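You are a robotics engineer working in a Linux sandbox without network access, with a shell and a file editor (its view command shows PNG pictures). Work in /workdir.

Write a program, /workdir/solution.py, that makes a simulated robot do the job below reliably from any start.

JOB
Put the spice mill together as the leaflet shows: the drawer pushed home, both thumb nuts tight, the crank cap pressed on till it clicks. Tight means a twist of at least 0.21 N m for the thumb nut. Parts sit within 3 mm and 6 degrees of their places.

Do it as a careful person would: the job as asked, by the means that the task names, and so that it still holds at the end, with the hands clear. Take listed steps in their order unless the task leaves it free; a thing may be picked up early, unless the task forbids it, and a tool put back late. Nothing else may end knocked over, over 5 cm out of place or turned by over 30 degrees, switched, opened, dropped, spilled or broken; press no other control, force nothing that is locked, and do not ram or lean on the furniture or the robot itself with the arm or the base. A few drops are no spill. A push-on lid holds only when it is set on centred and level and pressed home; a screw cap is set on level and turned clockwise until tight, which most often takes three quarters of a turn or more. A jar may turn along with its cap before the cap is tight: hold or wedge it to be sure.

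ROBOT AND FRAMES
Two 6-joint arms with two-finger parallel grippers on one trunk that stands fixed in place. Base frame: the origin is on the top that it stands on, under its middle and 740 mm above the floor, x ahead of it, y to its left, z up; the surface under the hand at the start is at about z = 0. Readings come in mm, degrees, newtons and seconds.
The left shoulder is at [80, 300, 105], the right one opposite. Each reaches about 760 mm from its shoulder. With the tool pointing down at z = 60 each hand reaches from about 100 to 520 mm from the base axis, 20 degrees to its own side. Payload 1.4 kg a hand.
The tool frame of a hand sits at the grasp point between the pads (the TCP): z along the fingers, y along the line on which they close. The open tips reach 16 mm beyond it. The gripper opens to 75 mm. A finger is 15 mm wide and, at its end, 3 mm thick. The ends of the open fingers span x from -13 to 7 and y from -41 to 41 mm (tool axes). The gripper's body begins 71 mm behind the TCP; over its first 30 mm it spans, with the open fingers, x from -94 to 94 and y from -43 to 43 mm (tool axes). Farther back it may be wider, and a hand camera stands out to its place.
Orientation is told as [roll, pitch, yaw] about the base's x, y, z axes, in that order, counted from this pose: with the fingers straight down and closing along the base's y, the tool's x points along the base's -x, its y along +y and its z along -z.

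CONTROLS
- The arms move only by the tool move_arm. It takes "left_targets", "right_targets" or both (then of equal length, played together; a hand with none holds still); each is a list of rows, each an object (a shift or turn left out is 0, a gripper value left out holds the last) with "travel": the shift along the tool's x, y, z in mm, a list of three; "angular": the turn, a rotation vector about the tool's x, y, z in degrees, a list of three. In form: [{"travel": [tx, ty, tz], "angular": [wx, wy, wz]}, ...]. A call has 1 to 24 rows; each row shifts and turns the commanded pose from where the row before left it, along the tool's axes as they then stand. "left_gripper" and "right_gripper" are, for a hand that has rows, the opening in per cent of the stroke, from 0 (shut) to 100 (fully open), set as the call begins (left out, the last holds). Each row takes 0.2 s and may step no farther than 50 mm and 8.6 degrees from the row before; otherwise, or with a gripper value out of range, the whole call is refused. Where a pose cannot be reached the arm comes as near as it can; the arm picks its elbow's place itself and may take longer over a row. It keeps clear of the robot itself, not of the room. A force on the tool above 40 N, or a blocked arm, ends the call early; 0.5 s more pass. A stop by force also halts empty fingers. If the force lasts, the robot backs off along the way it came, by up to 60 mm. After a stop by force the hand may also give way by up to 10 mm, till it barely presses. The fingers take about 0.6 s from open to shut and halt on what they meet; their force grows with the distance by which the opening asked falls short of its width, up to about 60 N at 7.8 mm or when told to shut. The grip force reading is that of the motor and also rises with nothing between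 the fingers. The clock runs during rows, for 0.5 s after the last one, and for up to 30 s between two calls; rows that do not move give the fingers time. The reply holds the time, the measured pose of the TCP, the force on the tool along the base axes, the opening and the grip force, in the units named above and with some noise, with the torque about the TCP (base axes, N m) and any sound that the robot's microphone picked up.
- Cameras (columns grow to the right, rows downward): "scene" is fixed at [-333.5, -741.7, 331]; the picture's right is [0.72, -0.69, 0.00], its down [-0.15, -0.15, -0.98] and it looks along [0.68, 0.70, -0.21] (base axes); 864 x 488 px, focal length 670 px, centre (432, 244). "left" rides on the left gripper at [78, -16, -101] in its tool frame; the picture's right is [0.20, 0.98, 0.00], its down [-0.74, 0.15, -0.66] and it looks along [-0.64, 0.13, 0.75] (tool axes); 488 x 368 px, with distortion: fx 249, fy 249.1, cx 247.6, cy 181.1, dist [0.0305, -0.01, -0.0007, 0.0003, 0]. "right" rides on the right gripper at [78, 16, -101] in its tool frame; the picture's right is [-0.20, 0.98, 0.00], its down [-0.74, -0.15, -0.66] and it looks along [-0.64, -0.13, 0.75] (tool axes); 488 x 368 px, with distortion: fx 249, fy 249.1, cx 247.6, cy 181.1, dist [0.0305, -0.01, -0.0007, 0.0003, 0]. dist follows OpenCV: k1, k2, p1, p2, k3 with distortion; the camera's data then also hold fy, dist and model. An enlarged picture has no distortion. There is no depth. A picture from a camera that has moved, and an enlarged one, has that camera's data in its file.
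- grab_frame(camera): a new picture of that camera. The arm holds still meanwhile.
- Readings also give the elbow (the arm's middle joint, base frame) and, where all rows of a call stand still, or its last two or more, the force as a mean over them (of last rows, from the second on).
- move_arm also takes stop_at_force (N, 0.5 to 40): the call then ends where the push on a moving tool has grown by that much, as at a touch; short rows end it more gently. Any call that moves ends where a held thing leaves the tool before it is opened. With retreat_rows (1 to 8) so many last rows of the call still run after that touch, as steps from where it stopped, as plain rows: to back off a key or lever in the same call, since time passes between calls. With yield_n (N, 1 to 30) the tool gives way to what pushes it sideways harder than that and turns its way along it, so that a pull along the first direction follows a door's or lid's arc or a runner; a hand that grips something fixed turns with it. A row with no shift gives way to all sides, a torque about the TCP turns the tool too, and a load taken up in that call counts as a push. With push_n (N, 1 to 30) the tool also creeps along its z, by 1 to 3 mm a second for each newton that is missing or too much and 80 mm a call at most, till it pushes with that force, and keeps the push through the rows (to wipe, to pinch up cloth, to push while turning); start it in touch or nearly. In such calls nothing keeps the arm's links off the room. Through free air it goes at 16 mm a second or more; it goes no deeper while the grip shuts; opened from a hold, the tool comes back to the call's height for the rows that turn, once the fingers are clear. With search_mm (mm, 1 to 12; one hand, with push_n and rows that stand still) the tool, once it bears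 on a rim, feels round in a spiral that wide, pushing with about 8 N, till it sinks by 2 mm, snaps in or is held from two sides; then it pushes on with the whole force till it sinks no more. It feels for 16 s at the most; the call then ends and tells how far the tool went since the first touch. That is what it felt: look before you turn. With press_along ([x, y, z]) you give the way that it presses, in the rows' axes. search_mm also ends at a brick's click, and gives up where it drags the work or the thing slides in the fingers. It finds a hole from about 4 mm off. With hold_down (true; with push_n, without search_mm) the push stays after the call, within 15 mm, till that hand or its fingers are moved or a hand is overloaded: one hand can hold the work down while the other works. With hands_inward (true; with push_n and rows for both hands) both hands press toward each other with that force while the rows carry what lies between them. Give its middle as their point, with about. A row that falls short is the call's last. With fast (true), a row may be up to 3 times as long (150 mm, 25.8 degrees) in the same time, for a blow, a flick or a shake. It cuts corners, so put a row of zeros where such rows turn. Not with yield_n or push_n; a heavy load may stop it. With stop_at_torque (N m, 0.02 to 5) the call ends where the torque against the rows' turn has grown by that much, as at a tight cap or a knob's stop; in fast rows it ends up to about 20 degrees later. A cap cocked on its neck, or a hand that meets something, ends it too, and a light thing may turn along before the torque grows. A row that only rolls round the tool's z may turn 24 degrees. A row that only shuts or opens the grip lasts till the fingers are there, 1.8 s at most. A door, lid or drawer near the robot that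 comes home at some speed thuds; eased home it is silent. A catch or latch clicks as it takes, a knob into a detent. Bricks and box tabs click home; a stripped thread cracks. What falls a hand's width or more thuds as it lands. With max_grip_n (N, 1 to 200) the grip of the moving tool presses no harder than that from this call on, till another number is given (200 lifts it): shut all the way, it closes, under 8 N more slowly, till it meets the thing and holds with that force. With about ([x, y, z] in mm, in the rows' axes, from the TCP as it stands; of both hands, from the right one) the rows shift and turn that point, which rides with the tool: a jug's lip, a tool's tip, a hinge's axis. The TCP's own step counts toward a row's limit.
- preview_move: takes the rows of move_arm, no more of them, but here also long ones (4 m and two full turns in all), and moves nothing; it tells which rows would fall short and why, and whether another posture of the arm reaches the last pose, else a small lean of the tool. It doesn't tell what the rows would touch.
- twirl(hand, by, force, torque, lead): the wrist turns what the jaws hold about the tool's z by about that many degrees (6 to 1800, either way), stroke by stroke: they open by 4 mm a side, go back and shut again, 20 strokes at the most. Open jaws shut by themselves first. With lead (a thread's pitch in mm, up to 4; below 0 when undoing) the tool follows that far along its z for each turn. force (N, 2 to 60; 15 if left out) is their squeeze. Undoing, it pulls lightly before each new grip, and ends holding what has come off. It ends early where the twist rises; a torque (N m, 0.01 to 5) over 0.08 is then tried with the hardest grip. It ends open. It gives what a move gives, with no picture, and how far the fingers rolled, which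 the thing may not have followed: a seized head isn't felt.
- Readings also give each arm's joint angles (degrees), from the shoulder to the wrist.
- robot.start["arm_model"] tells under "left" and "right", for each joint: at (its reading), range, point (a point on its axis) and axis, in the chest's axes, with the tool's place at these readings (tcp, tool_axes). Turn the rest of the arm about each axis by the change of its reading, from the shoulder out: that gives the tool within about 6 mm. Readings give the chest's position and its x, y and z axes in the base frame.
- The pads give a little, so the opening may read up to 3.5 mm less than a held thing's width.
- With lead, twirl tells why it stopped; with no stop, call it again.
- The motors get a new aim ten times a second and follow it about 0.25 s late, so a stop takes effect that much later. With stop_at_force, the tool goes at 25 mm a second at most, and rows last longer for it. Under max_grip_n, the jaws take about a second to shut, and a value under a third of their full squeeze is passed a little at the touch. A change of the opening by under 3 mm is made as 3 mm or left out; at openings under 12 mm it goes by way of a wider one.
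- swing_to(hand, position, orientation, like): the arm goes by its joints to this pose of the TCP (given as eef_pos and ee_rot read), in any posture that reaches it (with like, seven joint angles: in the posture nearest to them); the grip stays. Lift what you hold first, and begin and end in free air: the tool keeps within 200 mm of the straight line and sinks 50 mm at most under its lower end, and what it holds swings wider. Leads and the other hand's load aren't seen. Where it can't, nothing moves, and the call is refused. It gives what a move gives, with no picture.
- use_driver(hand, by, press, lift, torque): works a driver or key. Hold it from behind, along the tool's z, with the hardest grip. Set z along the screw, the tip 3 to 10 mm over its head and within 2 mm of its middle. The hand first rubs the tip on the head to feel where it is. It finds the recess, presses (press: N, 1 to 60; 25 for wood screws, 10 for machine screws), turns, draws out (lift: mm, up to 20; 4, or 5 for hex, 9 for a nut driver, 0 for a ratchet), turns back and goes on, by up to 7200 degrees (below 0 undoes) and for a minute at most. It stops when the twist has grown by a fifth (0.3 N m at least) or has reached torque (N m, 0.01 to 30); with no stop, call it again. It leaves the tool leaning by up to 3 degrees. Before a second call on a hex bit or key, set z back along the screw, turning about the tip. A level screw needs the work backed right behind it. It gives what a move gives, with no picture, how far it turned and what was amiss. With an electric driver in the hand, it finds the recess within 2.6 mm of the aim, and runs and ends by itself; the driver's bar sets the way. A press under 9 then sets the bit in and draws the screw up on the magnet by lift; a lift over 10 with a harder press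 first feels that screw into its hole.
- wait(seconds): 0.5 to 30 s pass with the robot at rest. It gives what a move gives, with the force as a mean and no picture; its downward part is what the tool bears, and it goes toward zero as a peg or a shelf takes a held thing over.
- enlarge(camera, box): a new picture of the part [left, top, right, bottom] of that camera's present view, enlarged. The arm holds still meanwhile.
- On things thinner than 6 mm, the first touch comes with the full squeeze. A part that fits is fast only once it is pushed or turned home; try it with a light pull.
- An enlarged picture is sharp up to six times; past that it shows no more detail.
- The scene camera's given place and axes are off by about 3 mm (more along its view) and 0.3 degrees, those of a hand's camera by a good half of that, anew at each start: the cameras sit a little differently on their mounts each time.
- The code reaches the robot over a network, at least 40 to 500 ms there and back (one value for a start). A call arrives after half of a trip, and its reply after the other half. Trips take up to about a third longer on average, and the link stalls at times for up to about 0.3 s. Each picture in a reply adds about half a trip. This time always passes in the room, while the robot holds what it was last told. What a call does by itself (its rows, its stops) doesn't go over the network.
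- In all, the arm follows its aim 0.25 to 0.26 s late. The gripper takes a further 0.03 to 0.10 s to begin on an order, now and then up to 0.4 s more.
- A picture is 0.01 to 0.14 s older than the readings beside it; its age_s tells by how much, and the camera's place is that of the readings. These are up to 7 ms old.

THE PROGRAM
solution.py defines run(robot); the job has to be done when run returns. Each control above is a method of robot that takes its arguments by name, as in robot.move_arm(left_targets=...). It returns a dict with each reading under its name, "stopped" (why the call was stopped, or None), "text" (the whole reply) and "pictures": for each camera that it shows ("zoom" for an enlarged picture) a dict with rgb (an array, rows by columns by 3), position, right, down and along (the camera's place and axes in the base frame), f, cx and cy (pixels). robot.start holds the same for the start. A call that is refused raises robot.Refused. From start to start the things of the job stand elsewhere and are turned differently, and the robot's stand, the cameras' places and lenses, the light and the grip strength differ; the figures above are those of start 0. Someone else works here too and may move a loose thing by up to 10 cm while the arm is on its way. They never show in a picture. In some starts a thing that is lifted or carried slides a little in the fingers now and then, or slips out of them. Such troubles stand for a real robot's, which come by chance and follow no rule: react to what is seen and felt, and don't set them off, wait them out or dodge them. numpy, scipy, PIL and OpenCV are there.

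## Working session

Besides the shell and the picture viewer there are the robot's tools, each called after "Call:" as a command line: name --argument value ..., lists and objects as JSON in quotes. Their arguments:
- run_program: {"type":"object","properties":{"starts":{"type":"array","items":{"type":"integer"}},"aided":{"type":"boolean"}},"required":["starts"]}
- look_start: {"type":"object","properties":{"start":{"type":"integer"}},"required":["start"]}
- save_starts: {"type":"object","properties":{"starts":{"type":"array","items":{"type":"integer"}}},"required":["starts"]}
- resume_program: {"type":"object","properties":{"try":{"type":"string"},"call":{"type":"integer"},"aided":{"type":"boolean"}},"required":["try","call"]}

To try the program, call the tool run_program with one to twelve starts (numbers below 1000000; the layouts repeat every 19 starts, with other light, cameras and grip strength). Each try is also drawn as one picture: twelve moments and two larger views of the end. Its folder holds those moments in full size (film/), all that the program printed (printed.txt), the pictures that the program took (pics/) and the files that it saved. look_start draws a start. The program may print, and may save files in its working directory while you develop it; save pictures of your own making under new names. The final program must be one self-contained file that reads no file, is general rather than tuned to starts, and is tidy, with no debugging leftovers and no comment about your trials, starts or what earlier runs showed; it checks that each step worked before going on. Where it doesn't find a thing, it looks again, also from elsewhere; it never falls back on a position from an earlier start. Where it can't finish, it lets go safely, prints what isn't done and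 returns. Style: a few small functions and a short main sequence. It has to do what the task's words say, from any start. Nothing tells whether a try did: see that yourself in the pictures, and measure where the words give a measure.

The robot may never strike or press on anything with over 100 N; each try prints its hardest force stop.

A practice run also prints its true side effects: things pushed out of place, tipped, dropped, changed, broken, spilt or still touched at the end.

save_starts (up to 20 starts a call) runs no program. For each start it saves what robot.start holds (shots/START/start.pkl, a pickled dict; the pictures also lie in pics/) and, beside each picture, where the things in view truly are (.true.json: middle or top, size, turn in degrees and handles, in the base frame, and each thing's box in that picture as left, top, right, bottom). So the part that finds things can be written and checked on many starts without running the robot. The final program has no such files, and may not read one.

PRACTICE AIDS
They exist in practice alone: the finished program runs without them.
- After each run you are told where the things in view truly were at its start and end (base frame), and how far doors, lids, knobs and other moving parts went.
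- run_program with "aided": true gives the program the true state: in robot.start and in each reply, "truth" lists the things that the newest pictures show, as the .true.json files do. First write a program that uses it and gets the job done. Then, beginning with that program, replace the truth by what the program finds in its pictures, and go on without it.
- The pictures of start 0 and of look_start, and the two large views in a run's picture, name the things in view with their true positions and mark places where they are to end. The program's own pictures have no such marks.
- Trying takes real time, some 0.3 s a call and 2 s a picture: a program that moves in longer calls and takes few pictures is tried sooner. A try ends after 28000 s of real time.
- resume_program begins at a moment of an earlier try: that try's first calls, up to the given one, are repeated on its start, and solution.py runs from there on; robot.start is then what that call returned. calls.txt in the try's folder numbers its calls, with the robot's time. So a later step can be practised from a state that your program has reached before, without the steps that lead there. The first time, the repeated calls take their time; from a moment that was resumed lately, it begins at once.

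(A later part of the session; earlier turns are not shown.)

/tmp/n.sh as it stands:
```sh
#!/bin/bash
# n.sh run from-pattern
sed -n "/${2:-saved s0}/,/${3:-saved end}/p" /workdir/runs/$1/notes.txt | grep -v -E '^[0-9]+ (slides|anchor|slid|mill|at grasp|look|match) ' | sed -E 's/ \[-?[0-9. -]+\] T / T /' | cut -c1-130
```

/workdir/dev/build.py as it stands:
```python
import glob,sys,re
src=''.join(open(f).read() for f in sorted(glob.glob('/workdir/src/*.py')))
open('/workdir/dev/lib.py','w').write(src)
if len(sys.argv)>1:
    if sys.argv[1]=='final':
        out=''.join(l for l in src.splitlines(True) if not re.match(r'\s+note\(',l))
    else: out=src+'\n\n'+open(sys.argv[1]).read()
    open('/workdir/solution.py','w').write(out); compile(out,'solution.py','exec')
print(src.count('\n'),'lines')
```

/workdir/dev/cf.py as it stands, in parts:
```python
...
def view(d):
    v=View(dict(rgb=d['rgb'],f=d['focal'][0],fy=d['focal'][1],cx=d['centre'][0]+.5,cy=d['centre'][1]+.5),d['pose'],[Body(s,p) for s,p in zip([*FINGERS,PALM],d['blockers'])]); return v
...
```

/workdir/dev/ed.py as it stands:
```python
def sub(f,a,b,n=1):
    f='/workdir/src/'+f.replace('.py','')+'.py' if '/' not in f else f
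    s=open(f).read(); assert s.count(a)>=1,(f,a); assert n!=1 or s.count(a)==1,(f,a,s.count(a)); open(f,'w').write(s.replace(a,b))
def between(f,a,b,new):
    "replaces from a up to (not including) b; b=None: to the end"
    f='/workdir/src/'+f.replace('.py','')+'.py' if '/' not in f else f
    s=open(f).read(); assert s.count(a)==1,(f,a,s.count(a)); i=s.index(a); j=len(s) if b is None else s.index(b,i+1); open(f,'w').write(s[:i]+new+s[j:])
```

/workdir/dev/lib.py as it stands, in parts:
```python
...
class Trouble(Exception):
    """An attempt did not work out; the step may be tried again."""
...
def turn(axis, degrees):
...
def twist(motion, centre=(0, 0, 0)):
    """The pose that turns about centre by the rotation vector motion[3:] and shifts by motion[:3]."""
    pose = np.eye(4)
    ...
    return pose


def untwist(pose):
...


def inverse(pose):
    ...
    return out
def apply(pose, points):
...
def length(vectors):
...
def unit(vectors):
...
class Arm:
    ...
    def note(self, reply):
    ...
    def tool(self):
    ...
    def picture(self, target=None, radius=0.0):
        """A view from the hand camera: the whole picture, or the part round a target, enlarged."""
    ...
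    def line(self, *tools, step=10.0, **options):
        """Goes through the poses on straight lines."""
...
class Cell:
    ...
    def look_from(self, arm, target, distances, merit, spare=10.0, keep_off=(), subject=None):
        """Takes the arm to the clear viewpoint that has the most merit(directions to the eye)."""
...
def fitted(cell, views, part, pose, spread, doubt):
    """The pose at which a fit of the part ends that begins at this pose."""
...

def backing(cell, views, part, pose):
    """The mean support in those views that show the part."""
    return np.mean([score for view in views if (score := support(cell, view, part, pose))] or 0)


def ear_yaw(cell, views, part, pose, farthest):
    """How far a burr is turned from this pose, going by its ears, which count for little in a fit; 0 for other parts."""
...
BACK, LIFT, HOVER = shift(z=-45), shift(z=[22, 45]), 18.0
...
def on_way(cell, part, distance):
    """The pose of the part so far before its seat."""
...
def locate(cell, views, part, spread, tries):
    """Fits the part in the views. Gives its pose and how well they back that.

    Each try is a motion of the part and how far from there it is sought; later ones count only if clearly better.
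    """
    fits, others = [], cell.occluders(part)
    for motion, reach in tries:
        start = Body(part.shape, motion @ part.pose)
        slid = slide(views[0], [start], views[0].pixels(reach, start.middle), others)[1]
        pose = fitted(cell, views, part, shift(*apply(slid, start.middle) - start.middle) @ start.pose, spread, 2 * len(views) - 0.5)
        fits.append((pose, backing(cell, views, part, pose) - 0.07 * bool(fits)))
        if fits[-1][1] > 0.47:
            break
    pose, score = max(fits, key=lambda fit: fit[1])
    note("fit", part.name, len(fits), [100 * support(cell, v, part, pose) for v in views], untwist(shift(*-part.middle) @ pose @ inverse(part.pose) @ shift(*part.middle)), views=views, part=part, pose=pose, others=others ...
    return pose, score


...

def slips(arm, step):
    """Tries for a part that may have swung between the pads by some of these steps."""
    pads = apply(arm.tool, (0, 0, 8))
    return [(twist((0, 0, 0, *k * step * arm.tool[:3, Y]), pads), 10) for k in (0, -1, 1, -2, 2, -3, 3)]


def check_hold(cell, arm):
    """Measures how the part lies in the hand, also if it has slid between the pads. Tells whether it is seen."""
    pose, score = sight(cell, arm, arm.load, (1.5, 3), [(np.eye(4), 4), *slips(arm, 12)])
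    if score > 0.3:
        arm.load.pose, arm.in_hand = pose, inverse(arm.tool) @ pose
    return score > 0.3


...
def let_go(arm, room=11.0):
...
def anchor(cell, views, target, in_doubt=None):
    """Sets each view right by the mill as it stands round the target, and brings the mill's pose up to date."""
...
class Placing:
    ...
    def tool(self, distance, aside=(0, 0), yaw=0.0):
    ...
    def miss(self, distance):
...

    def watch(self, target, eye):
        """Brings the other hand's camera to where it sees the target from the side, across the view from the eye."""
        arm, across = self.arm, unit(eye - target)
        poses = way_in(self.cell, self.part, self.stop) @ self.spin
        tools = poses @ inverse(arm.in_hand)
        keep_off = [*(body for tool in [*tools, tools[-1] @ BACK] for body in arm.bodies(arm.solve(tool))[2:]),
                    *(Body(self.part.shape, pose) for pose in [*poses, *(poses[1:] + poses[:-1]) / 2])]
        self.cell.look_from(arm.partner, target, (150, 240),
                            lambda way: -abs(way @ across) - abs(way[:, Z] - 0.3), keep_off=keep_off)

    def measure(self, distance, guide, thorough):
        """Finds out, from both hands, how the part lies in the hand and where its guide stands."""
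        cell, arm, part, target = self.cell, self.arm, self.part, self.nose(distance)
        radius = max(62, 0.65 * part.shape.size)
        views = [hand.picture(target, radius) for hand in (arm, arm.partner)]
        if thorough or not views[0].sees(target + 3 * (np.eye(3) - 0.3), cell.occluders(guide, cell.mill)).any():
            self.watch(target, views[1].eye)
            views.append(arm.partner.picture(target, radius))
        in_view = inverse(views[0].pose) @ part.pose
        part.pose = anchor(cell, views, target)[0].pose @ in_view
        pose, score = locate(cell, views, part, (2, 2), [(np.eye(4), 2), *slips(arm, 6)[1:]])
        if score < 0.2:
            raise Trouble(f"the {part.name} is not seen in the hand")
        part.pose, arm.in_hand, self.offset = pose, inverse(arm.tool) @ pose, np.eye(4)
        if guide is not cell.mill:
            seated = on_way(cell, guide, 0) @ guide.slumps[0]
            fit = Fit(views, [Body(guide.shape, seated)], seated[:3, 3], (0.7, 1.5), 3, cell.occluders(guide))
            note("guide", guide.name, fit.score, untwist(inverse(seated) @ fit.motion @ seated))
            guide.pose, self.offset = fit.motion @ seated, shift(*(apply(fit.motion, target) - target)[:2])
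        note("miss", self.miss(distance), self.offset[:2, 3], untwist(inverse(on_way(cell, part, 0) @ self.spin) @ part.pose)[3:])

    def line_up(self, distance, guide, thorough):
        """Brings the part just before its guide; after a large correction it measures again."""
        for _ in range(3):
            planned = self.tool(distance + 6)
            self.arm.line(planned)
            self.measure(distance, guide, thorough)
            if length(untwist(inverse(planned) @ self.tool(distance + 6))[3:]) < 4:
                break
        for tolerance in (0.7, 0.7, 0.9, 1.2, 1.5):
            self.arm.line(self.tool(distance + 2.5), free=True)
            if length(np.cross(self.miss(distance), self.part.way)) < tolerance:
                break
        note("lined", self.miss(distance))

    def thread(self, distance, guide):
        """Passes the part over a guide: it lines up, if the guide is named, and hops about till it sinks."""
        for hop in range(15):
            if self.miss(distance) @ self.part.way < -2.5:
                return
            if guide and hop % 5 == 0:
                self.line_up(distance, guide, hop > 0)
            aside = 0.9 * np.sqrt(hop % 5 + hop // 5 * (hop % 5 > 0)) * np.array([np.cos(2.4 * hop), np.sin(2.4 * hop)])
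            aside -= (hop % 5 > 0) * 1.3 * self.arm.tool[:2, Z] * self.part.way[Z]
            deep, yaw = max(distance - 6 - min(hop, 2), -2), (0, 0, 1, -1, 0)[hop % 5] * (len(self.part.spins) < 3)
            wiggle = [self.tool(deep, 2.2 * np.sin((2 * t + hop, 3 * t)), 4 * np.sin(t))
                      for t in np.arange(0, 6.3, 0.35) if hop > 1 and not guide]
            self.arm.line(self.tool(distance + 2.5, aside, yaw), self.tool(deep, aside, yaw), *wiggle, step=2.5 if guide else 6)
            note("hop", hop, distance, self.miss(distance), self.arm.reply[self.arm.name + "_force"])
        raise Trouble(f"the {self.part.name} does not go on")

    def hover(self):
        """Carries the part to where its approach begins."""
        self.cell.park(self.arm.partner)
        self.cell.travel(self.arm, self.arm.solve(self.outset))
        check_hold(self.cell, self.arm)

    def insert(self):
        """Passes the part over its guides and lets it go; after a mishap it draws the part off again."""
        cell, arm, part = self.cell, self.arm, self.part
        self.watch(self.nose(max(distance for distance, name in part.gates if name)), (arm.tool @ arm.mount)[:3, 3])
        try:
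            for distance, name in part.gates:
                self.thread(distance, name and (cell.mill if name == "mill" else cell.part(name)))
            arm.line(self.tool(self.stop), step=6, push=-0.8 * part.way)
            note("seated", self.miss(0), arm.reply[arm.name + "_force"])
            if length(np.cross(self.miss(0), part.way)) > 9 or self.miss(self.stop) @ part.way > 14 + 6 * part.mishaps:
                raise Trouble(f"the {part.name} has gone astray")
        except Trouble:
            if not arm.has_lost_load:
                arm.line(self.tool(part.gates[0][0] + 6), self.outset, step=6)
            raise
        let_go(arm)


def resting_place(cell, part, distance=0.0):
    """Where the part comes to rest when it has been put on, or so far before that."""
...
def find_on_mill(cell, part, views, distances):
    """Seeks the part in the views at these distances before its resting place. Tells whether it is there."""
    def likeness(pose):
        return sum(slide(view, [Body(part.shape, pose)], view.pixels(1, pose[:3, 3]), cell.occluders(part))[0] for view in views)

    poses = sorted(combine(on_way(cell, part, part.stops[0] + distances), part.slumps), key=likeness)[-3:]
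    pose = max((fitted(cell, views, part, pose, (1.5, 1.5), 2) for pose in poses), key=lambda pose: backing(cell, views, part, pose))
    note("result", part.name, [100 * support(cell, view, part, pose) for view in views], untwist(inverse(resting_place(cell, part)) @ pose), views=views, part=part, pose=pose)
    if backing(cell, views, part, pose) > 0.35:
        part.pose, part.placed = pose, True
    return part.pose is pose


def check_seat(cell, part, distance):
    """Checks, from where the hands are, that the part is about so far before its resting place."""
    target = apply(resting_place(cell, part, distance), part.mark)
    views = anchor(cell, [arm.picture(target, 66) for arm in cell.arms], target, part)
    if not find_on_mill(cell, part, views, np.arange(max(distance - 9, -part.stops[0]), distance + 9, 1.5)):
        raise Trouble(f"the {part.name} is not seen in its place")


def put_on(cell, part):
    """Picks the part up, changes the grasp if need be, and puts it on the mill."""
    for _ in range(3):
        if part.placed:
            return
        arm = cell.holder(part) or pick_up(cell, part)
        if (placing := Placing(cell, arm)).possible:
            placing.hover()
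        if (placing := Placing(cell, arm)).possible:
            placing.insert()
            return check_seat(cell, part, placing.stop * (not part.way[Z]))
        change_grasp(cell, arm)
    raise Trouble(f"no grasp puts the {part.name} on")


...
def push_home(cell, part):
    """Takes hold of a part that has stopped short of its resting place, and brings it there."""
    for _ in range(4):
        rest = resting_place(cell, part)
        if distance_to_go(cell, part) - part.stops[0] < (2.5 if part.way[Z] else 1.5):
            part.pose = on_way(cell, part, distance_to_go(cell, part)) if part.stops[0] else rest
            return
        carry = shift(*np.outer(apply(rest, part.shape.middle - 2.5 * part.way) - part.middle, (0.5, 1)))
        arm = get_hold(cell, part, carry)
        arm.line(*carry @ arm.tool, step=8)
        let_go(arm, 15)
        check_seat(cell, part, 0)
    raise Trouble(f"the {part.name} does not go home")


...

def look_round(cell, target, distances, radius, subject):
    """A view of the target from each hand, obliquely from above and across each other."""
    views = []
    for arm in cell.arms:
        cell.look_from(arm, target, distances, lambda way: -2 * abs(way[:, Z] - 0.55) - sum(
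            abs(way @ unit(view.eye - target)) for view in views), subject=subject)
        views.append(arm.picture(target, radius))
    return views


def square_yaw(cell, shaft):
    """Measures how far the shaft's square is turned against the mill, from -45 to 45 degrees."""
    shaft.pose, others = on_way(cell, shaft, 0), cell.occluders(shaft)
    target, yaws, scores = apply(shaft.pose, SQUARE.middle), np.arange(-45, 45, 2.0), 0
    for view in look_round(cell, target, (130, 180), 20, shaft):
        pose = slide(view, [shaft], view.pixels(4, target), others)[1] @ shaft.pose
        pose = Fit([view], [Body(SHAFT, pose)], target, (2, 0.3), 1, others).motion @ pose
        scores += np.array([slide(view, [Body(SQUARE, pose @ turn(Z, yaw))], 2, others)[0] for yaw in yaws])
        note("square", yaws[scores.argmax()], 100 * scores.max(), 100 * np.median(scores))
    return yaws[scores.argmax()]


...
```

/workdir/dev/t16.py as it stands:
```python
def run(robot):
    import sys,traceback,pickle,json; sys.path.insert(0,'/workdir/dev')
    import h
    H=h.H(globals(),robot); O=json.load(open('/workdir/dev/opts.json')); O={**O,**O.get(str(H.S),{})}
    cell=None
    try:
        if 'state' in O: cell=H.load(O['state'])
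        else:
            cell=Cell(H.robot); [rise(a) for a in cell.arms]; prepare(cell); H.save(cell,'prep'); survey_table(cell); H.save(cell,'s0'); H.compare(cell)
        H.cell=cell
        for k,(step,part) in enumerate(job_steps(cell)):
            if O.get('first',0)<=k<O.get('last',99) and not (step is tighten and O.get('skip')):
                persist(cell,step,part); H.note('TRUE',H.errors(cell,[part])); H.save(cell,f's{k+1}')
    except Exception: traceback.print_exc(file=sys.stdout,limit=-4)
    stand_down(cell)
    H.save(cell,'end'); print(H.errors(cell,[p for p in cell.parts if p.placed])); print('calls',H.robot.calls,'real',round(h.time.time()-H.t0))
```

View /tmp/a.png

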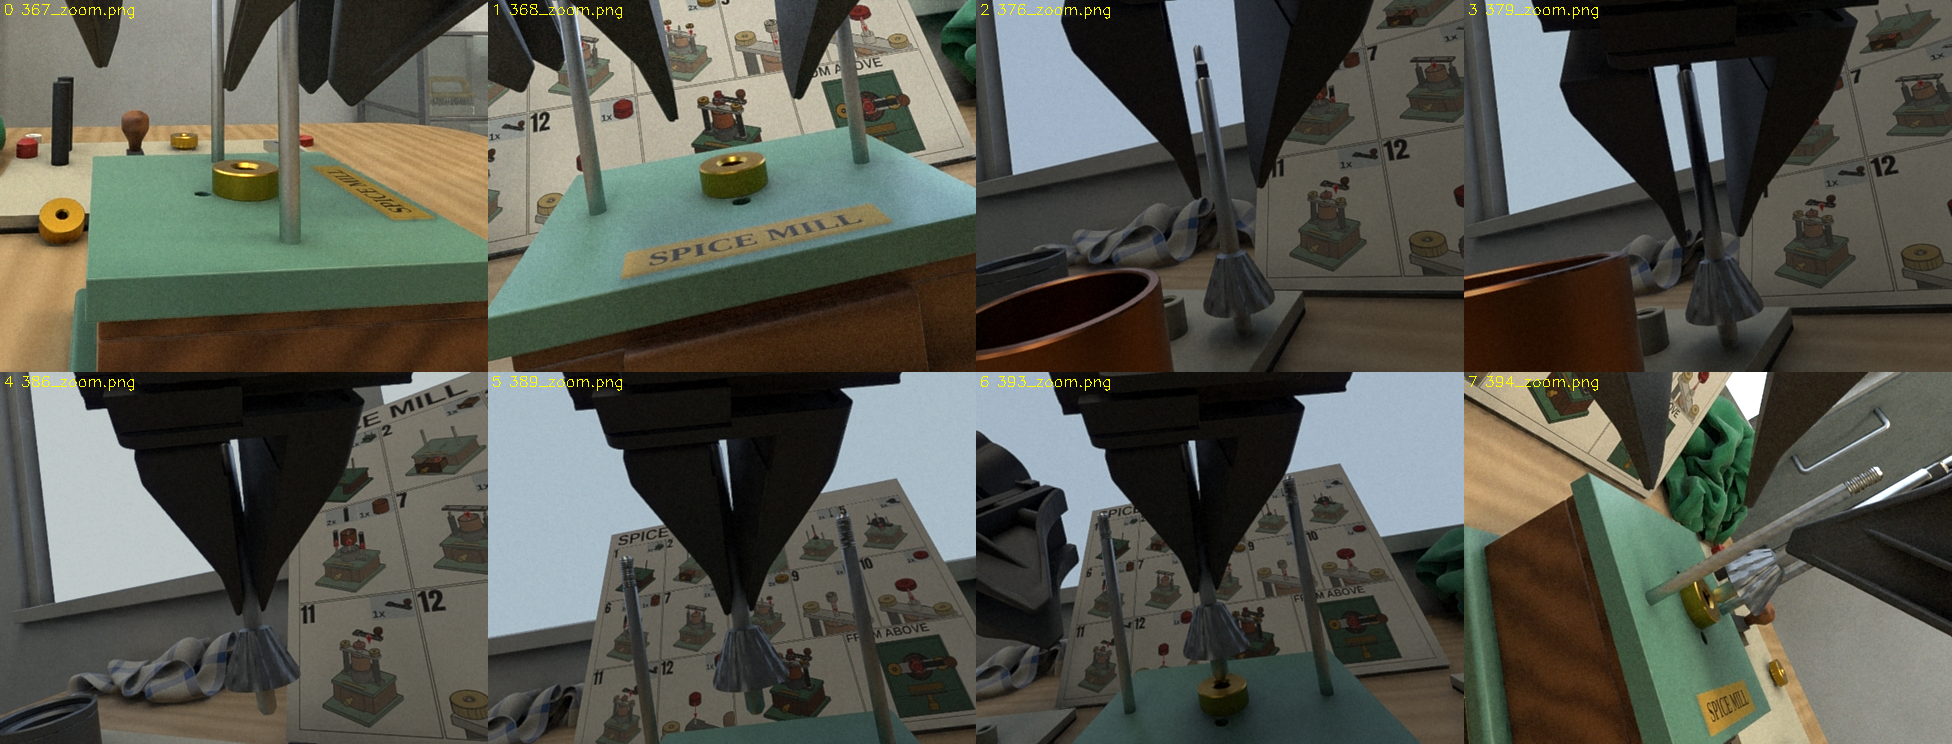

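```bash
cd /workdir; cat > /tmp/e2.py <<'E'
import sys; sys.path.insert(0,'/workdir/dev')
from ed import *
sub('80_handle','''        fits.append((pose, backing(cell, views, part, pose) - 0.07 * bool(fits)))
        if fits[-1][1] > 0.47:
            break
    pose, score = max(fits, key=lambda fit: fit[1])
''','''        fits.append((pose, backing(cell, views, part, pose) - 0.07 * bool(fits)))
        if fits[-1][1] > 0.47 and not part.mishaps:
            break
    pose, score = max(fits, key=lambda fit: fit[1])
    if len(views) > 1 and abs(yaw := ear_yaw(cell, views, part, pose, 30)) > 2:
        pose = fitted(cell, views, part, pose @ turn(Z, yaw), (1, 1), 1.5)
''')
sub('80_handle','''def slips(arm, step):
    """Tries for a part that may have swung between the pads by some of these steps."""
    pads = apply(arm.tool, (0, 0, 8))
    return [(twist((0, 0, 0, *k * step * arm.tool[:3, Y]), pads), 10) for k in (0, -1, 1, -2, 2, -3, 3)]
''','''def slips(arm, *angles):
    """Tries for a part that may have slid between the pads, or swung either way by one of the angles."""
    pads, angles = apply(arm.tool, (0, 0, 8)), np.r_[0, np.outer(angles, (-1, 1)).ravel()]
    return [(twist((0, 0, 0, *angle * arm.tool[:3, Y]), pads), 10) for angle in angles]
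''')
sub('80_handle','*slips(arm, 12)]','*slips(arm, 12, 24, 36)]')
sub('82_place','''*slips(arm, 6)[1:]])''','''*slips(arm, 6, 12, 19, 27, 36)])''')
sub('82_place','''            if length(untwist(inverse(planned) @ self.tool(distance + 6))[3:]) < 4:
                break
''','''            correction = length(untwist(inverse(planned) @ self.tool(distance + 6))[3:])
            if correction > 12:
                raise Trouble(f"the {self.part.name} has swung in the fingers")
            if correction < 4:
                break
''')
between('82_place','''    def thread(self, distance, guide):''','''            if guide and hop % 5 == 0:''','''    def has_passed(self, distance):
        """Whether the part has sunk past a guide. Where a long way follows, that is tried by going on a little."""
        ahead = max([self.stop, *(gate for gate, _ in self.part.gates if gate < distance)])
        if self.lag(distance) < -2.5 and distance - ahead > 20:
            self.arm.line(self.tool(distance - 13), step=4)
            note("on", self.miss(distance), self.arm.reply[self.arm.name + "_force"])
            return self.lag(distance) < -7
        return self.lag(distance) < -2.5

    def thread(self, distance, guide):
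        """Passes the part over a guide: it lines up, if the guide is named, and hops about till it sinks."""
        for hop in range(15):
            if self.has_passed(distance):
                return
''')
sub('82_place','''    def watch(self, target, eye):''','''    def lag(self, distance):
        """How far the part has still to go till it is so far before its seat."""
        return self.miss(distance) @ self.part.way

    def watch(self, target, eye):''')
between('82_place','''            arm.line(self.tool(self.stop), step=6, push''','''        let_go(arm)''','''            self.slide_home()
        except Trouble:
            if not arm.has_lost_load:
                back = max(part.gates[0][0] + HOVER - self.lag(0), 1)
                arm.line(on_way(cell, part, back) @ inverse(on_way(cell, part, 0)) @ arm.tool, step=6)
            raise
''')
sub('82_place','''    def hover(self):''','''    def slide_home(self):
        """Takes the part the rest of the way in stages, so that it is not forced if it sticks."""
        part = self.part
        for distance in np.linspace(self.lag(0), self.stop, int(abs(self.lag(self.stop)) / 22) + 2)[1:]:
            self.arm.line(self.tool(distance), step=6, push=-0.8 * part.way)
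            note("seated", self.miss(0), self.lag(distance), self.arm.reply[self.arm.name + "_force"])
            if length(np.cross(self.miss(0), part.way)) > 9 or self.lag(distance) > 14 + 3 * min(part.mishaps, 3):
                raise Trouble(f"the {part.name} has gone astray")

    def hover(self):''')
sub('82_place','''    if backing(cell, views, part, pose) > 0.35:
''','''    if backing(cell, views, part, pose) > 0.35 and abs(ear_yaw(cell, views, part, pose, 30)) < 7:
''')
between('82_place','''def check_seat(cell, part, distance):''','''    if not find_on_mill(''','''def look_round(cell, target, distances, radius, subject):
    """A view of the target from each hand, obliquely from above and across each other."""
    views = []
    for arm in cell.arms:
        cell.look_from(arm, target, distances, lambda way: -2 * abs(way[:, Z] - 0.55) - sum(
            abs(way @ unit(view.eye - target)) for view in views), subject=subject)
        views.append(arm.picture(target, radius))
    return views


def check_seat(cell, part, distance=0.0, watched=False):
    """Checks that the part is about so far before its resting place; if it was watched, from where the hands are."""
    target = apply(resting_place(cell, part, distance), part.mark)
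    views = [arm.picture(target, 66) for arm in cell.arms] if watched else look_round(cell, target, (170, 240), 66, part)
    anchor(cell, views, target, part)
''')
sub('82_place','placing.stop * (not part.way[Z]))','placing.stop * (not part.way[Z]), watched=True)')
between('85_finish','def look_round(','def square_yaw','')
sub('85_finish','check_seat(cell, part, 0)','check_seat(cell, part)',2)
E
python3 /tmp/e2.py; python3 dev/build.py dev/t16.py; python3 -m pyflakes dev/lib.py 2>/dev/null | grep -v "'note'" | head; sed -n '/def insert/,/let_go/p' src/82_place.py
```

```text
2053 lines
    def insert(self):
        """Passes the part over its guides and lets it go; after a mishap it draws the part off again."""
        cell, arm, part = self.cell, self.arm, self.part
        self.watch(self.nose(max(distance for distance, name in part.gates if name)), (arm.tool @ arm.mount)[:3, 3])
        try:
            for distance, name in part.gates:
                self.thread(distance, name and (cell.mill if name == "mill" else cell.part(name)))
            self.slide_home()
        except Trouble:
            if not arm.has_lost_load:
                back = max(part.gates[0][0] + HOVER - self.lag(0), 1)
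                arm.line(on_way(cell, part, back) @ inverse(on_way(cell, part, 0)) @ arm.tool, step=6)
            raise
        let_go(arm)
```

```bash
cd /workdir; cat > /tmp/e3.py <<'E'
import sys; sys.path.insert(0,'/workdir/dev')
from ed import *
sub('80_handle','''        if fits[-1][1] > 0.47 and not part.mishaps:''','''        if backing(cell, views, part, pose, np.min) > 0.45 + 0.07 * (len(fits) > 1) and not part.mishaps:''')
sub('65_survey','''def backing(cell, views, part, pose):
    """The mean support in those views that show the part."""
    return np.mean(''','''def backing(cell, views, part, pose, summary=np.mean):
    """The mean, or another summary, of the support in those views that show the part."""
    return summary(''')
E
python3 /tmp/e3.py; python3 dev/build.py dev/t16.py
```

```text
2053 lines
```

Call:
run_program --starts '[28,12]' --aided true

```text
start 28: the program ran to its end; ended at 1711 s after 832 calls; force stops 0; side effects: none; picture: runs/057_start28/film.png
truly, at the start (base frame, mm): spice drawer middle [319.0, 158.0, 35.0], turned 57.0 degrees; brass bush middle [250.0, -14.0, 21.0], turned 149.0 degrees; burr shaft middle [473.0, -1.0, 78.0], turned -140.0 degrees; ring burr middle [467.0, 151.0, 31.0], turned -89.0 degrees; black pillar middle [473.0, -510.0, 48.0], turned -90.0 degrees; black pillar middle [473.0, -570.0, 48.0], turned -90.0 degrees; bridge bar middle [273.0, -460.0, 24.0], turned -90.0 degrees; white spacer middle [512.0, -648.0, 7.0], turned -104.0 degrees; red grind ring middle [207.0, -639.0, 5.0], turned -2.0 degrees; mill crank middle [408.0, -450.0, 41.0], turned -90.0 degrees; thumb nut middle [462.0, -359.0, 10.0], turned -102.0 degrees; thumb nut middle [353.0, -566.0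, 19.0], turned 172.0 degrees; red crank cap middle [506.0, -545.0, 21.0], turned -72.0 degrees; cream burr board middle [377.0, 105.0, 14.0], turned -89.0 degrees; cream parts board middle [373.0, -490.0, 13.0], turned -90.0 degrees; checked tea towel middle [662.0, 207.0, 19.0], its own corners [[662.0, 78.0, 2.0], [709.0, 163.0, 1.0], [575.0, 317.0, 10.0], [642.0, 244.0, 37.0]], 21% lying open
truly, at the end (base frame, mm): spice drawer middle [360.0, -189.0, 35.0], turned -90.0 degrees; burr shaft middle [388.0, -190.0, 133.0], turned 178.0 degrees; ring burr middle [387.0, -189.0, 91.0], turned -90.0 degrees; copper hopper middle [387.0, -189.0, 128.0], turned 42.0 degrees; black pillar middle [388.0, -238.0, 116.0], turned 7.0 degrees; black pillar middle [387.0, -141.0, 116.0], turned -111.0 degrees; bridge bar middle [387.0, -190.0, 157.0], turned 90.0 degrees; white spacer middle [388.0, -190.0, 168.0], turned -93.0 degrees; red grind ring middle [388.0, -190.0, 179.0], turned 86.0 degrees; mill crank middle [388.0, -226.0, 203.0], turned -90.0 degrees; thumb nut middle [387.0, -238.0, 173.0], turned -174.0 degrees; thumb nut middle [387.0, -142.0, 173.0], turned -153.0 degrees; red crank cap middle [388.0, -190.0, 201.0], turned 41.0 degrees; cream parts board middle [373.0, -490.0, 13.0], turned -90.0 degrees; mill body middle [370.0, -190.0, 87.0], turned -90.0 degrees; cream burr board middle [377.0, 105.0, 14.0], turned -89.0 degrees
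calls 167 cpu 67 real 295 board [ 1 -1] | board [-1  1] | drawer [ 0 -1  0] | bush [0 0 0] | shaft [1 0 0] | burr [0 0 0] | hopper [ 1 -1  0] | pillar [0 0 0] | pillar [0 0 0] | bridge [0 0 0] | nut [1 0 0] | nut [ 0 -1  0] | spacer [2 0 0] | ring [0 0 0] | crank [0 0 0] | cap [0 0 0]
crank: the right arm stopped: stopped in row 8 (right hand): the held thing left the tool; the commanded pose is now the measured one
crank: the right arm stopped: stopped in row 7 (right hand): the held thing left the tool; the commanded pose is now the measured one
drawer [ 0  1 -1] t0 y0 | bush [2 0 0] t0 | shaft [2 0 0] t0 | burr [0 1 0] t0 y0 | hopper [0 1 0] t0 | pillar [0 1 0] t0 | pillar [ 0 97  0] t0 | bridge [0 0 1] t180 y180 | nut [0 0 6] t0 | nut [ 0 96  6] t0 | spacer [2 0 1] t178 | ring [2 0 0] t3 | crank [ 2 -1 -1] t3 y0 | cap [2 0 1] t0 mill [370.0, -190.0] -90.0
calls 832 real 1811

start 12: the program ran to its end; ended at 1476 s after 825 calls; force stops 0; side effects: none; picture: runs/057_start12/film.png
truly, at the start (base frame, mm): spice drawer middle [319.0, 426.0, 35.0], turned 172.0 degrees; brass bush middle [218.0, 328.0, 9.0], turned -143.0 degrees; burr shaft middle [402.0, 254.0, 78.0], turned 39.0 degrees; ring burr middle [495.0, 491.0, 28.0], turned 18.0 degrees; copper hopper middle [418.0, 361.0, 36.0], turned 126.0 degrees; black pillar middle [478.0, -240.0, 48.0], turned -87.0 degrees; black pillar middle [481.0, -300.0, 48.0], turned -87.0 degrees; bridge bar middle [275.0, -199.0, 24.0], turned -87.0 degrees; white spacer middle [471.0, -172.0, 19.0], turned -118.0 degrees; red grind ring middle [231.0, -296.0, 14.0], turned -133.0 degrees; mill crank middle [410.0, -183.0, 41.0], turned -87.0 degrees; thumb nut middle [348.0, -302.0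, 19.0], turned -2.0 degrees; thumb nut middle [318.0, -358.0, 10.0], turned -21.0 degrees; red crank cap middle [467.0, -135.0, 21.0], turned -163.0 degrees; cream parts board middle [377.0, -224.0, 13.0], turned -87.0 degrees; cream burr board middle [379.0, 361.0, 14.0], turned -92.0 degrees
truly, at the end (base frame, mm): spice drawer middle [360.0, 61.0, 35.0], turned -90.0 degrees; brass bush middle [386.0, 60.0, 73.0], turned 54.0 degrees; burr shaft middle [386.0, 59.0, 133.0], turned 1.0 degrees; ring burr middle [387.0, 60.0, 91.0], turned -89.0 degrees; copper hopper middle [386.0, 60.0, 128.0], turned 51.0 degrees; black pillar middle [387.0, 12.0, 116.0], turned -20.0 degrees; black pillar middle [386.0, 108.0, 116.0], turned -75.0 degrees; bridge bar middle [387.0, 60.0, 157.0], turned -89.0 degrees; white spacer middle [386.0, 59.0, 168.0], turned -105.0 degrees; red grind ring middle [386.0, 59.0, 179.0], turned -174.0 degrees; mill crank middle [387.0, 23.0, 203.0], turned -90.0 degrees; thumb nut middle [387.0, 108.0, 173.0], turned 61.0 degrees; thumb nut middle [387.0, 12.0, 173.0], turned 102.0 degrees; red crank cap middle [386.0, 59.0, 201.0], turned -79.0 degrees; cream burr board middle [379.0, 361.0, 14.0], turned -92.0 degrees; cream parts board middle [377.0, -225.0, 13.0], turned -87.0 degrees
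calls 145 cpu 74 real 269 board [-1  2] | board [0 0] | drawer [-1  1  0] | bush [-1  1  0] | shaft [-1  2  0] | burr [-1  1  0] | hopper [-1  1  0] | pillar [0 0 0] | pillar [ 0 -1  0] | bridge [ 0 -1  0] | nut [0 0 0] | nut [ 0 -1  0] | spacer [0 0 0] | ring [0 0 0] | crank [0 0 0] | cap [0 0 0]
cap: the cap is not where it was
drawer [ 0  1 -1] t0 y0 | bush [0 0 0] t0 | shaft [ 0 -1  0] t0 | burr [0 0 0] t0 y1 | hopper [0 0 0] t0 | pillar [0 0 0] t0 | pillar [ 0 96  0] t0 | bridge [0 0 1] t0 y1 | nut [  0 -96   6] t0 | nut [0 0 6] t0 | spacer [ 0 -1  1] t3 | ring [ 0 -1  0] t177 | crank [ 0 -2 -1] t3 y0 | cap [ 0 -1  1] t0 mill [370.0, 60.0] -90.0
calls 824 real 1678
```

```bash
cd /workdir; grep -h -E " ears | on |TROUBLE" runs/057_start28/notes.txt runs/057_start12/notes.txt | cut -c1-120; /tmp/n.sh 057_start28 "saved s16" "saved s17"; /tmp/n.sh 057_start12 "saved s17" "saved s18"
```

```text
112 ears 13.50 1.46 0.45 0.69
197 on [11.6 0.7 -0.3] [-1.3 2.2 -2. ]
315 on [ -0.4 -1.4 -16.2] [ 1.3 -3.1 -1. ]
320 ears 1.50 1.84 1.78 1.26
326 on [ 0.  -0.2 -15.5] [ 1.7 -3.1 -1.4]
333 ears 0.00 0.68 0.68 0.34
355 on [ -0.3  0.4 -12.8] [0.9 1.1 0.5]
399 on [ 0.5 -0.9 -12.6] [0.5 1.9 0.8]
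439 on [ 1.  -0.4 -12.5] [ 1.2 -1.  1.1]
510 on [ 0.4  0.3 -12.9] [ 3.6 -2. -0.2]
617 on [ 0.2  0.5 -13.4] [1.7 0.9 1.2]
698 TROUBLE crank the right arm stopped: stopped in row 8 (right hand): the held thing left the tool; the commanded pose
730 TROUBLE crank the right arm stopped: stopped in row 7 (right hand): the held thing left the tool; the commanded pose
87 ears 0.00 1.32 1.32 0.58
178 on [12.  1.4 -0.3] [ 0.1 1. -1.1]
296 on [ -0.8 -0.6 -12.1] [ 3. -1.1 -0.6]
303 ears 0.00 2.18 2.18 1.42
307 on [ 0.7  0.2 -11.7] [ 2.5 -2. -1.7]
315 ears 0.00 1.41 1.41 0.62
336 on [ 1.7 -0.2 -10.3] [ 1. -0.2 -1.1]
390 on [ -0.5  0.3 -13.3] [0.8 2.8 1.1]
430 on [ 0.1 -0.1 -12.5] [0.5 0.5 0.4]
483 on [ 0.9 -1.2 -13.1] [ 2.1 0.8 -0.4]
579 on [ -0.6  0. -13.3] [1.1 1. 0.2]
754 TROUBLE cap the cap is not where it was 
681 == saved s16 cpu 182 real 1463 clock 1378.50
681 pick crank right 13.31 [ 0.8 -0.3 -0.6] -0.81
689 fit crank 1 [63.5] T [ 1 -1  0] 1/0
691 fit crank 1 [64.4] T [ 1 -1  0] 1/0
695 gripped 22.40 23.40 44.00 [-0.3 -0.2 0.2 -0.1 -0.1 0. ]
697 fit crank 1 [59.5] T [2 0 0] 1/0
697 place 7.43 0
698 TROUBLE crank the right arm stopped: stopped in row 8 (right hand): the held thing left the tool; the commanded pose is now th
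708 result crank [21.7 14.6] T [-60 169 173] 10/0
717 confirm crank 6 0.39 0.21 2.39 [ 446. -390.9  33.6] 5.74
717 pick crank right 15.90 [ 0.8 -0.2 -0.5] -0.83
723 fit crank 5 [61.3] T [ 1 -1  0] 1/0
725 fit crank 5 [65.7] T [ 1 -1  0] 1/0
727 gripped 22.40 23.40 44.40 [ 0.  0.7 0.6 -0.1 0.  0.1]
729 fit crank 8 [58.9] T [1 0 0] 1/0
729 place 7.43 0
730 TROUBLE crank the right arm stopped: stopped in row 7 (right hand): the held thing left the tool; the commanded pose is now th
741 confirm crank 3 0.64 0.47 -0.08 [ 465.7 -436.7  33.1] 0.00
741 pick crank right 16.68 [ 0.6 -0.5 -0.6] -0.81
747 fit crank 5 [65.6] T [ 2 -1  0] 1/0
749 fit crank 5 [64.2] T [ 2 -3  0] 1/0
751 gripped 22.40 23.40 44.70 [-1.1 0.9 -0.5 -0.2 0.1 0.3]
753 fit crank 8 [55.4] T [4 1 0] 1/0
753 place 6.52 0
756 fit crank 8 [65.6] T [ 2  0 -1] 0/0
756 place 6.57 0
762 fit crank 12 [65. 53.9] T [ 1 -1  0] 1/0
762 guide shaft 0.51 [ 0.  0.  0.5 -0.1 0.2 -0. ]
762 miss [-0.3 1.2 7. ] [0.6 0.3] [ 0.3 -0.5 0.6]
763 lined [0.1 0.3 1.1]
764 hop 0 16 [ 1.5 1.4 -6.5] [0.6 1.1 0.3]
765 hop 0 6 [ 1.1 0.3 -6. ] [1. 0.6 1.6]
766 seated [ 1. -0.3 -0.3] -0.31 [-0.1 -1. -0.6]
770 result crank [48.8 59.5] T [0 0 0] 3/4
770 TRUE crank [ 2 -1 -1] t4 y0 mill [370.0, -190.0] -90.0
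770 == saved s17 cpu 218 real 1662 clock 1565.80
746 == saved s17 cpu 209 real 1501 clock 1308.50
746 pick cap right 21.36 [ 0.7 0.3 -0.7] -0.74
754 fit cap 5 [10.9] T [-11  65   1] 0/0
754 TROUBLE cap the cap is not where it was 
763 confirm cap 2 0.56 0.66 -0.97 [ 481.3 -190.8  21.5] 0.00
763 pick cap right 23.36 [ 0.7 0.1 -0.7] -0.74
769 fit cap 5 [62.7] T [-1 -4 -1] 0/0
771 fit cap 5 [65.3] T [-1 -3 -1] 0/0
774 gripped 18.90 20.00 49.80 [ 0.4 0. -0.3 0.1 0.1 0.1]
776 fit cap 8 [60.8] T [-1 -3  0] 0/0
776 place 5.91 4
779 fit cap 8 [62.4] T [ 2 -1  0] 0/0
779 place 5.94 4
784 fit cap 12 [66.7 74.8] T [1 0 0] 2/1
784 guide crank 0.22 [ 0.  0.1 -0.5 -0.1 -0.6 0.3]
784 miss [-1.2 1.9 8.1] [-0.1 0.3] [-1.1 1.2 0.3]
787 lined [0.2 0.5 1.2]
788 hop 0 8 [ 0.7 -0.9 -4.7] [1.8 1.5 0.5]
789 seated [-1.5 -0.8 2.4] -1.64 [-0.1 -0.5 -0.8]
793 result cap [68.8 35.8] T [2 1 0] 1/0
793 TRUE cap [ 0 -1  2] t0 mill [370.0, 60.0] -90.0
793 == saved s18 cpu 226 real 1609 clock 1396.30
```

```bash
cd /workdir; for f in runs/0{49,5[0-7]}*/notes.txt; do echo "$f $(grep -A6 'pick crank' $f | grep gripped | awk '{printf "%s ", $4}') | $(grep -E 'TROUBLE.*(left the tool|slipped)' $f | awk '{printf "%s@%s ", $3,$1}')"; done; grep -E "^(69[6-8]|729|730) " runs/057_start28/texts.txt | cut -c1-700
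```

```text
runs/049_start22/notes.txt  | nut@507 
runs/049_start29/notes.txt 23.40 22.00  | bush@155 nut@548 
runs/051_start30/notes.txt  | 
runs/051_start36/notes.txt  | 
runs/052_start19/notes.txt  | 
runs/052_start30/notes.txt 22.00  | 
runs/053_start19/notes.txt 22.00 22.00  | drawer@133 bush@219 crank@908 
runs/053_start20/notes.txt 14.00  | 
runs/055_start21/notes.txt  | 
runs/055_start24/notes.txt 14.00  | 
runs/056_start21/notes.txt 23.40  | nut@668 
runs/056_start25/notes.txt 22.00  | burr@311 burr@339 
runs/056_start26/notes.txt 22.00  | hopper@420 hopper@454 bridge@589 
runs/056_start28/notes.txt 23.40  | 
runs/057_start12/notes.txt 22.00  | 
runs/057_start28/notes.txt 23.40 23.40 23.40  | crank@698 crank@730 
696 move_arm {} clock: 1417.2 | left_eef_pos: [268.7, 398.0, 309.1] | left_ee_rot: [0.1, -58.0, 25.2] | left_force: [-0.6, -0.3, 1.4] | left_ft_torque: [0.0, -0.02, -0.01] | left_finger_gap: 32.5 | left_finger_force: 0.1 | left_joint angles: [-25.0, -38.3, 0.0, 102.3, 58.1, 90.4, 0.1] | left_elbow: [-70.0, 239.0, 312.3] | right_eef_pos: [403.3, -481.6, 96.2] | right_ee_rot: [-10.4, -53.1, -10.9] | right_force: [-0.3, 0.0, -1.6] | right_ft_torque: [-0.02, -0.02, 0.0] | right_finger_gap: 22.4 | right_finger_force: 44.1 | right_joint angles: [-28.2, -7.4, 0.0, 132.9, 0.8, 86.5, -10.3] | right_elbow: [48.0, -293.1, 367.0] | right joints allow a turn about the tool's z of: [130.0, -110.0] | chest
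697 enlarge {'camera': 'right', 'box': [128, 0, 486, 270]} 1.39 times; it has an f, cx and cy of its own
698 move_arm {} clock: 1420.8 | left_eef_pos: [268.6, 398.1, 309.0] | left_ee_rot: [0.1, -58.0, 25.2] | left_force: [0.5, -1.3, -0.7] | left_ft_torque: [-0.02, 0.01, 0.03] | left_finger_gap: 32.5 | left_finger_force: 0.0 | left_joint angles: [-25.0, -38.3, 0.0, 102.3, 58.1, 90.4, 0.1] | left_elbow: [-70.0, 239.0, 312.3] | right_eef_pos: [429.4, -358.5, 180.3] | right_ee_rot: [-4.6, -52.9, -23.7] | right_force: [-1.1, 0.2, -1.0] | right_ft_torque: [0.0, -0.03, 0.07] | right_finger_gap: 13.6 | right_finger_force: 0.1 | right_joint angles: [-0.7, -11.0, 0.0, 114.9, 26.7, 112.7, 14.8] | right_elbow: [29.9, -300.0, 364.0] | right joints allow a turn about the tool's z of: [100.0, -140.0] | chest 
729 enlarge {'camera': 'right', 'box': [128, 0, 486, 270]} 1.39 times; it has an f, cx and cy of its own
730 move_arm {} clock: 1500.1 | left_eef_pos: [269.2, 400.1, 308.6] | left_ee_rot: [0.4, -57.9, 24.9] | left_force: [0.2, 0.0, 1.2] | left_ft_torque: [-0.07, 0.02, 0.03] | left_finger_gap: 32.5 | left_finger_force: 0.1 | left_joint angles: [-25.8, -38.0, 0.0, 102.2, 58.0, 89.6, -0.5] | left_elbow: [-68.1, 238.0, 313.1] | right_eef_pos: [448.7, -416.1, 213.6] | right_ee_rot: [9.0, -63.0, -24.0] | right_force: [-0.8, 0.5, -1.8] | right_ft_torque: [-0.01, -0.02, 0.01] | right_finger_gap: 13.6 | right_finger_force: 0.2 | right_joint angles: [-18.6, -13.4, 0.0, 117.4, 12.7, 85.9, 2.5] | right_elbow: [21.0, -287.0, 361.9] | right joints allow a turn about the tool's z of: [110.0, -120.0] | chest p
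```

Call:
run_program --starts '[13,15]' --aided true

```text
start 13: the program ran to its end; ended at 1227 s after 710 calls; force stops 0; side effects: none; picture: runs/058_start13/film.png
truly, at the start (base frame, mm): spice drawer middle [346.0, 276.0, 35.0], turned 24.0 degrees; brass bush middle [185.0, 105.0, 9.0], turned 81.0 degrees; burr shaft middle [434.0, 98.0, 78.0], turned -137.0 degrees; ring burr middle [499.0, 225.0, 31.0], turned 95.0 degrees; black pillar middle [481.0, -434.0, 48.0], turned -91.0 degrees; black pillar middle [480.0, -494.0, 48.0], turned -91.0 degrees; bridge bar middle [281.0, -381.0, 24.0], turned -91.0 degrees; white spacer middle [400.0, -488.0, 19.0], turned -96.0 degrees; red grind ring middle [166.0, -467.0, 5.0], turned 37.0 degrees; mill crank middle [417.0, -373.0, 41.0], turned -91.0 degrees; thumb nut middle [340.0, -497.0, 19.0], turned 25.0 degrees; thumb nut middle [337.0, -419.0, 19.0], turned 155.0 degrees; red crank cap middle [362.0, -276.0, 10.0], turned -178.0 degrees; cream burr board middle [373.0, 210.0, 14.0], turned -90.0 degrees; cream parts board middle [381.0, -412.0, 13.0], turned -91.0 degrees; checked tea towel middle [662.0, 307.0, 19.0], its own corners [[662.0, 178.0, 2.0], [709.0, 263.0, 1.0], [575.0, 417.0, 10.0], [642.0, 344.0, 37.0]], 21% lying open
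truly, at the end (base frame, mm): spice drawer middle [359.0, -90.0, 35.0], turned -90.0 degrees; brass bush middle [387.0, -90.0, 73.0], turned 83.0 degrees; burr shaft middle [387.0, -90.0, 133.0], turned -120.0 degrees; ring burr middle [387.0, -89.0, 91.0], turned 90.0 degrees; copper hopper middle [387.0, -89.0, 128.0], turned -29.0 degrees; black pillar middle [386.0, -42.0, 116.0], turned -128.0 degrees; black pillar middle [386.0, -138.0, 116.0], turned 3.0 degrees; bridge bar middle [387.0, -90.0, 157.0], turned 90.0 degrees; white spacer middle [387.0, -90.0, 168.0], turned -87.0 degrees; red grind ring middle [387.0, -90.0, 179.0], turned 161.0 degrees; mill crank middle [416.0, -373.0, 41.0], turned -91.0 degrees; thumb nut middle [387.0, -138.0, 173.0], turned 77.0 degrees; thumb nut middle [387.0, -42.0, 173.0], turned -138.0 degrees; red crank cap middle [362.0, -276.0, 10.0], turned -178.0 degrees; cream parts board middle [381.0, -412.0, 13.0], turned -91.0 degrees; cream burr board middle [373.0, 210.0, 14.0], turned -90.0 degrees
truly, parts that move: brown carton back bottom flap turns from 90 (shut) to 0 (open) degrees: 0 at the start, 0 to 0 on the way, 0 at the end; brown carton right bottom flap turns from 90 (shut) to 0 (open) degrees: -0 at the start, -0 to -0 on the way, -0 at the end; brown carton left bottom flap turns from 90 (shut) to 0 (open) degrees: 0 at the start, 0 to 0 on the way, 0 at the end; brown carton front bottom flap turns from 90 (shut) to 0 (open) degrees: 0 at the start, 0 to 0 on the way, 0 at the end
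calls 161 cpu 84 real 309 board [2 1] | board [0 0] | drawer [1 1 0] | bush [0 0 0] | shaft [1 0 0] | burr [2 1 0] | hopper [1 0 0] | pillar [-1  0  0] | pillar [-2  0  0] | bridge [-1  0  0] | nut [-2  1  0] | nut [-2  1  0] | spacer [-2  0  0] | ring [-1  1  0] | crank [-2  0  0] | cap [0 0 0]
shaft: the shaft does not stay square with the mill
shaft: the left arm finds no place to look from
shaft: the left arm finds no place to look from
shaft: the left arm finds no place to look from
shaft: the left arm finds no place to look from
shaft: the left arm finds no place to look from
shaft: the left arm finds no place to look from
shaft: the left arm finds no place to look from
shaft: the left arm finds no place to look from
Traceback (most recent call last):
  File "solution.py", line 2068, in run
    persist(cell,step,part); H.note('TRUE',H.errors(cell,[part])); H.save(cell,f's{k+1}')
    ~~~~~~~^^^^^^^^^^^^^^^^
  File "solution.py", line 2004, in persist
    raise Trouble(f"{step.__name__} failed for the {part.name}")
<run_path>.Trouble: square_shaft failed for the shaft
drawer [-1  0 -1] t0 y0 | bush [0 0 0] t0 | shaft [0 0 0] t0 | burr [0 1 0] t0 y180 | hopper [0 1 0] t0 | pillar [  0 -96   0] t0 | pillar [0 0 0] t0 | bridge [0 0 1] t0 y180 | nut [0 0 6] t0 | nut [ 0 96  6] t0 | spacer [0 0 1] t0 | ring [0 0 0] t0 mill [370.0, -90.0] -90.0
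calls 710 real 1462

start 15: the program ran to its end; ended at 1308 s after 786 calls; force stops 0; side effects: none; picture: runs/058_start15/film.png
truly, at the start (base frame, mm): spice drawer middle [349.0, 449.0, 35.0], turned -117.0 degrees; brass bush middle [246.0, 278.0, 11.0], turned -178.0 degrees; burr shaft middle [507.0, 353.0, 78.0], turned -162.0 degrees; ring burr middle [510.0, 442.0, 31.0], turned 10.0 degrees; copper hopper middle [418.0, 272.0, 32.0], turned -20.0 degrees; black pillar middle [473.0, -210.0, 48.0], turned -90.0 degrees; black pillar middle [473.0, -270.0, 48.0], turned -90.0 degrees; bridge bar middle [273.0, -160.0, 24.0], turned -90.0 degrees; white spacer middle [330.0, -304.0, 19.0], turned 75.0 degrees; red grind ring middle [194.0, -119.0, 5.0], turned 145.0 degrees; mill crank middle [408.0, -150.0, 41.0], turned -90.0 degrees; thumb nut middle [318.0, -189.0, 19.0], turned 64.0 degrees; red crank cap middle [443.0, -213.0, 21.0], turned -91.0 degrees; cream parts board middle [373.0, -190.0, 13.0], turned -90.0 degrees; cream burr board middle [381.0, 409.0, 14.0], turned -92.0 degrees; mill body middle [371.0, 110.0, 87.0], turned -90.0 degrees
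truly, at the end (base frame, mm): spice drawer middle [360.0, 110.0, 35.0], turned -91.0 degrees; brass bush middle [387.0, 110.0, 73.0], turned -132.0 degrees; ring burr middle [387.0, 110.0, 91.0], turned -90.0 degrees; copper hopper middle [386.0, 110.0, 128.0], turned -56.0 degrees; black pillar middle [388.0, 158.0, 116.0], turned -82.0 degrees; bridge bar middle [387.0, 110.0, 157.0], turned -90.0 degrees; white spacer middle [387.0, 111.0, 167.0], turned 151.0 degrees; red grind ring middle [387.0, 110.0, 179.0], turned -158.0 degrees; mill crank middle [387.0, 74.0, 203.0], turned -90.0 degrees; thumb nut middle [387.0, 158.0, 173.0], turned 167.0 degrees; thumb nut middle [387.0, 62.0, 173.0], turned 100.0 degrees; red crank cap middle [387.0, 110.0, 201.0], turned 13.0 degrees; cream burr board middle [381.0, 409.0, 14.0], turned -92.0 degrees; cream parts board middle [373.0, -190.0, 13.0], turned -90.0 degrees; mill body middle [371.0, 110.0, 87.0], turned -90.0 degrees
calls 199 cpu 113 real 384 board [ 0 -1] | board [-1  1] | drawer [ 1 -1  0] | bush MISSING | shaft [ 1 -1  0] | burr [ 0 -1  0] | hopper [0 0 0] | pillar [-1  1  0] | pillar [-1  2  0] | bridge [-1  1  0] | nut [-1  1  0] | nut [-1  1  0] | spacer [-1  1  0] | ring [-1  0  0] | crank [-1  0  0] | cap [-1  1  0]
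drawer [-1  0 -1] t0 y-1 | bush [0 0 0] t0 | shaft [0 0 0] t0 | burr [0 0 0] t0 y0 | hopper [-2  0  0] t0 | pillar [ -2 -96   0] t0 | pillar [-2  0  0] t0 | bridge [0 0 1] t0 y0 | nut [  0 -96   6] t0 | nut [0 0 6] t0 | spacer [0 1 0] t0 | ring [0 0 0] t3 | crank [ 0 -1 -1] t3 y0 | cap [0 0 1] t0 mill [371.0, 110.0] -90.0
calls 786 real 1545
```

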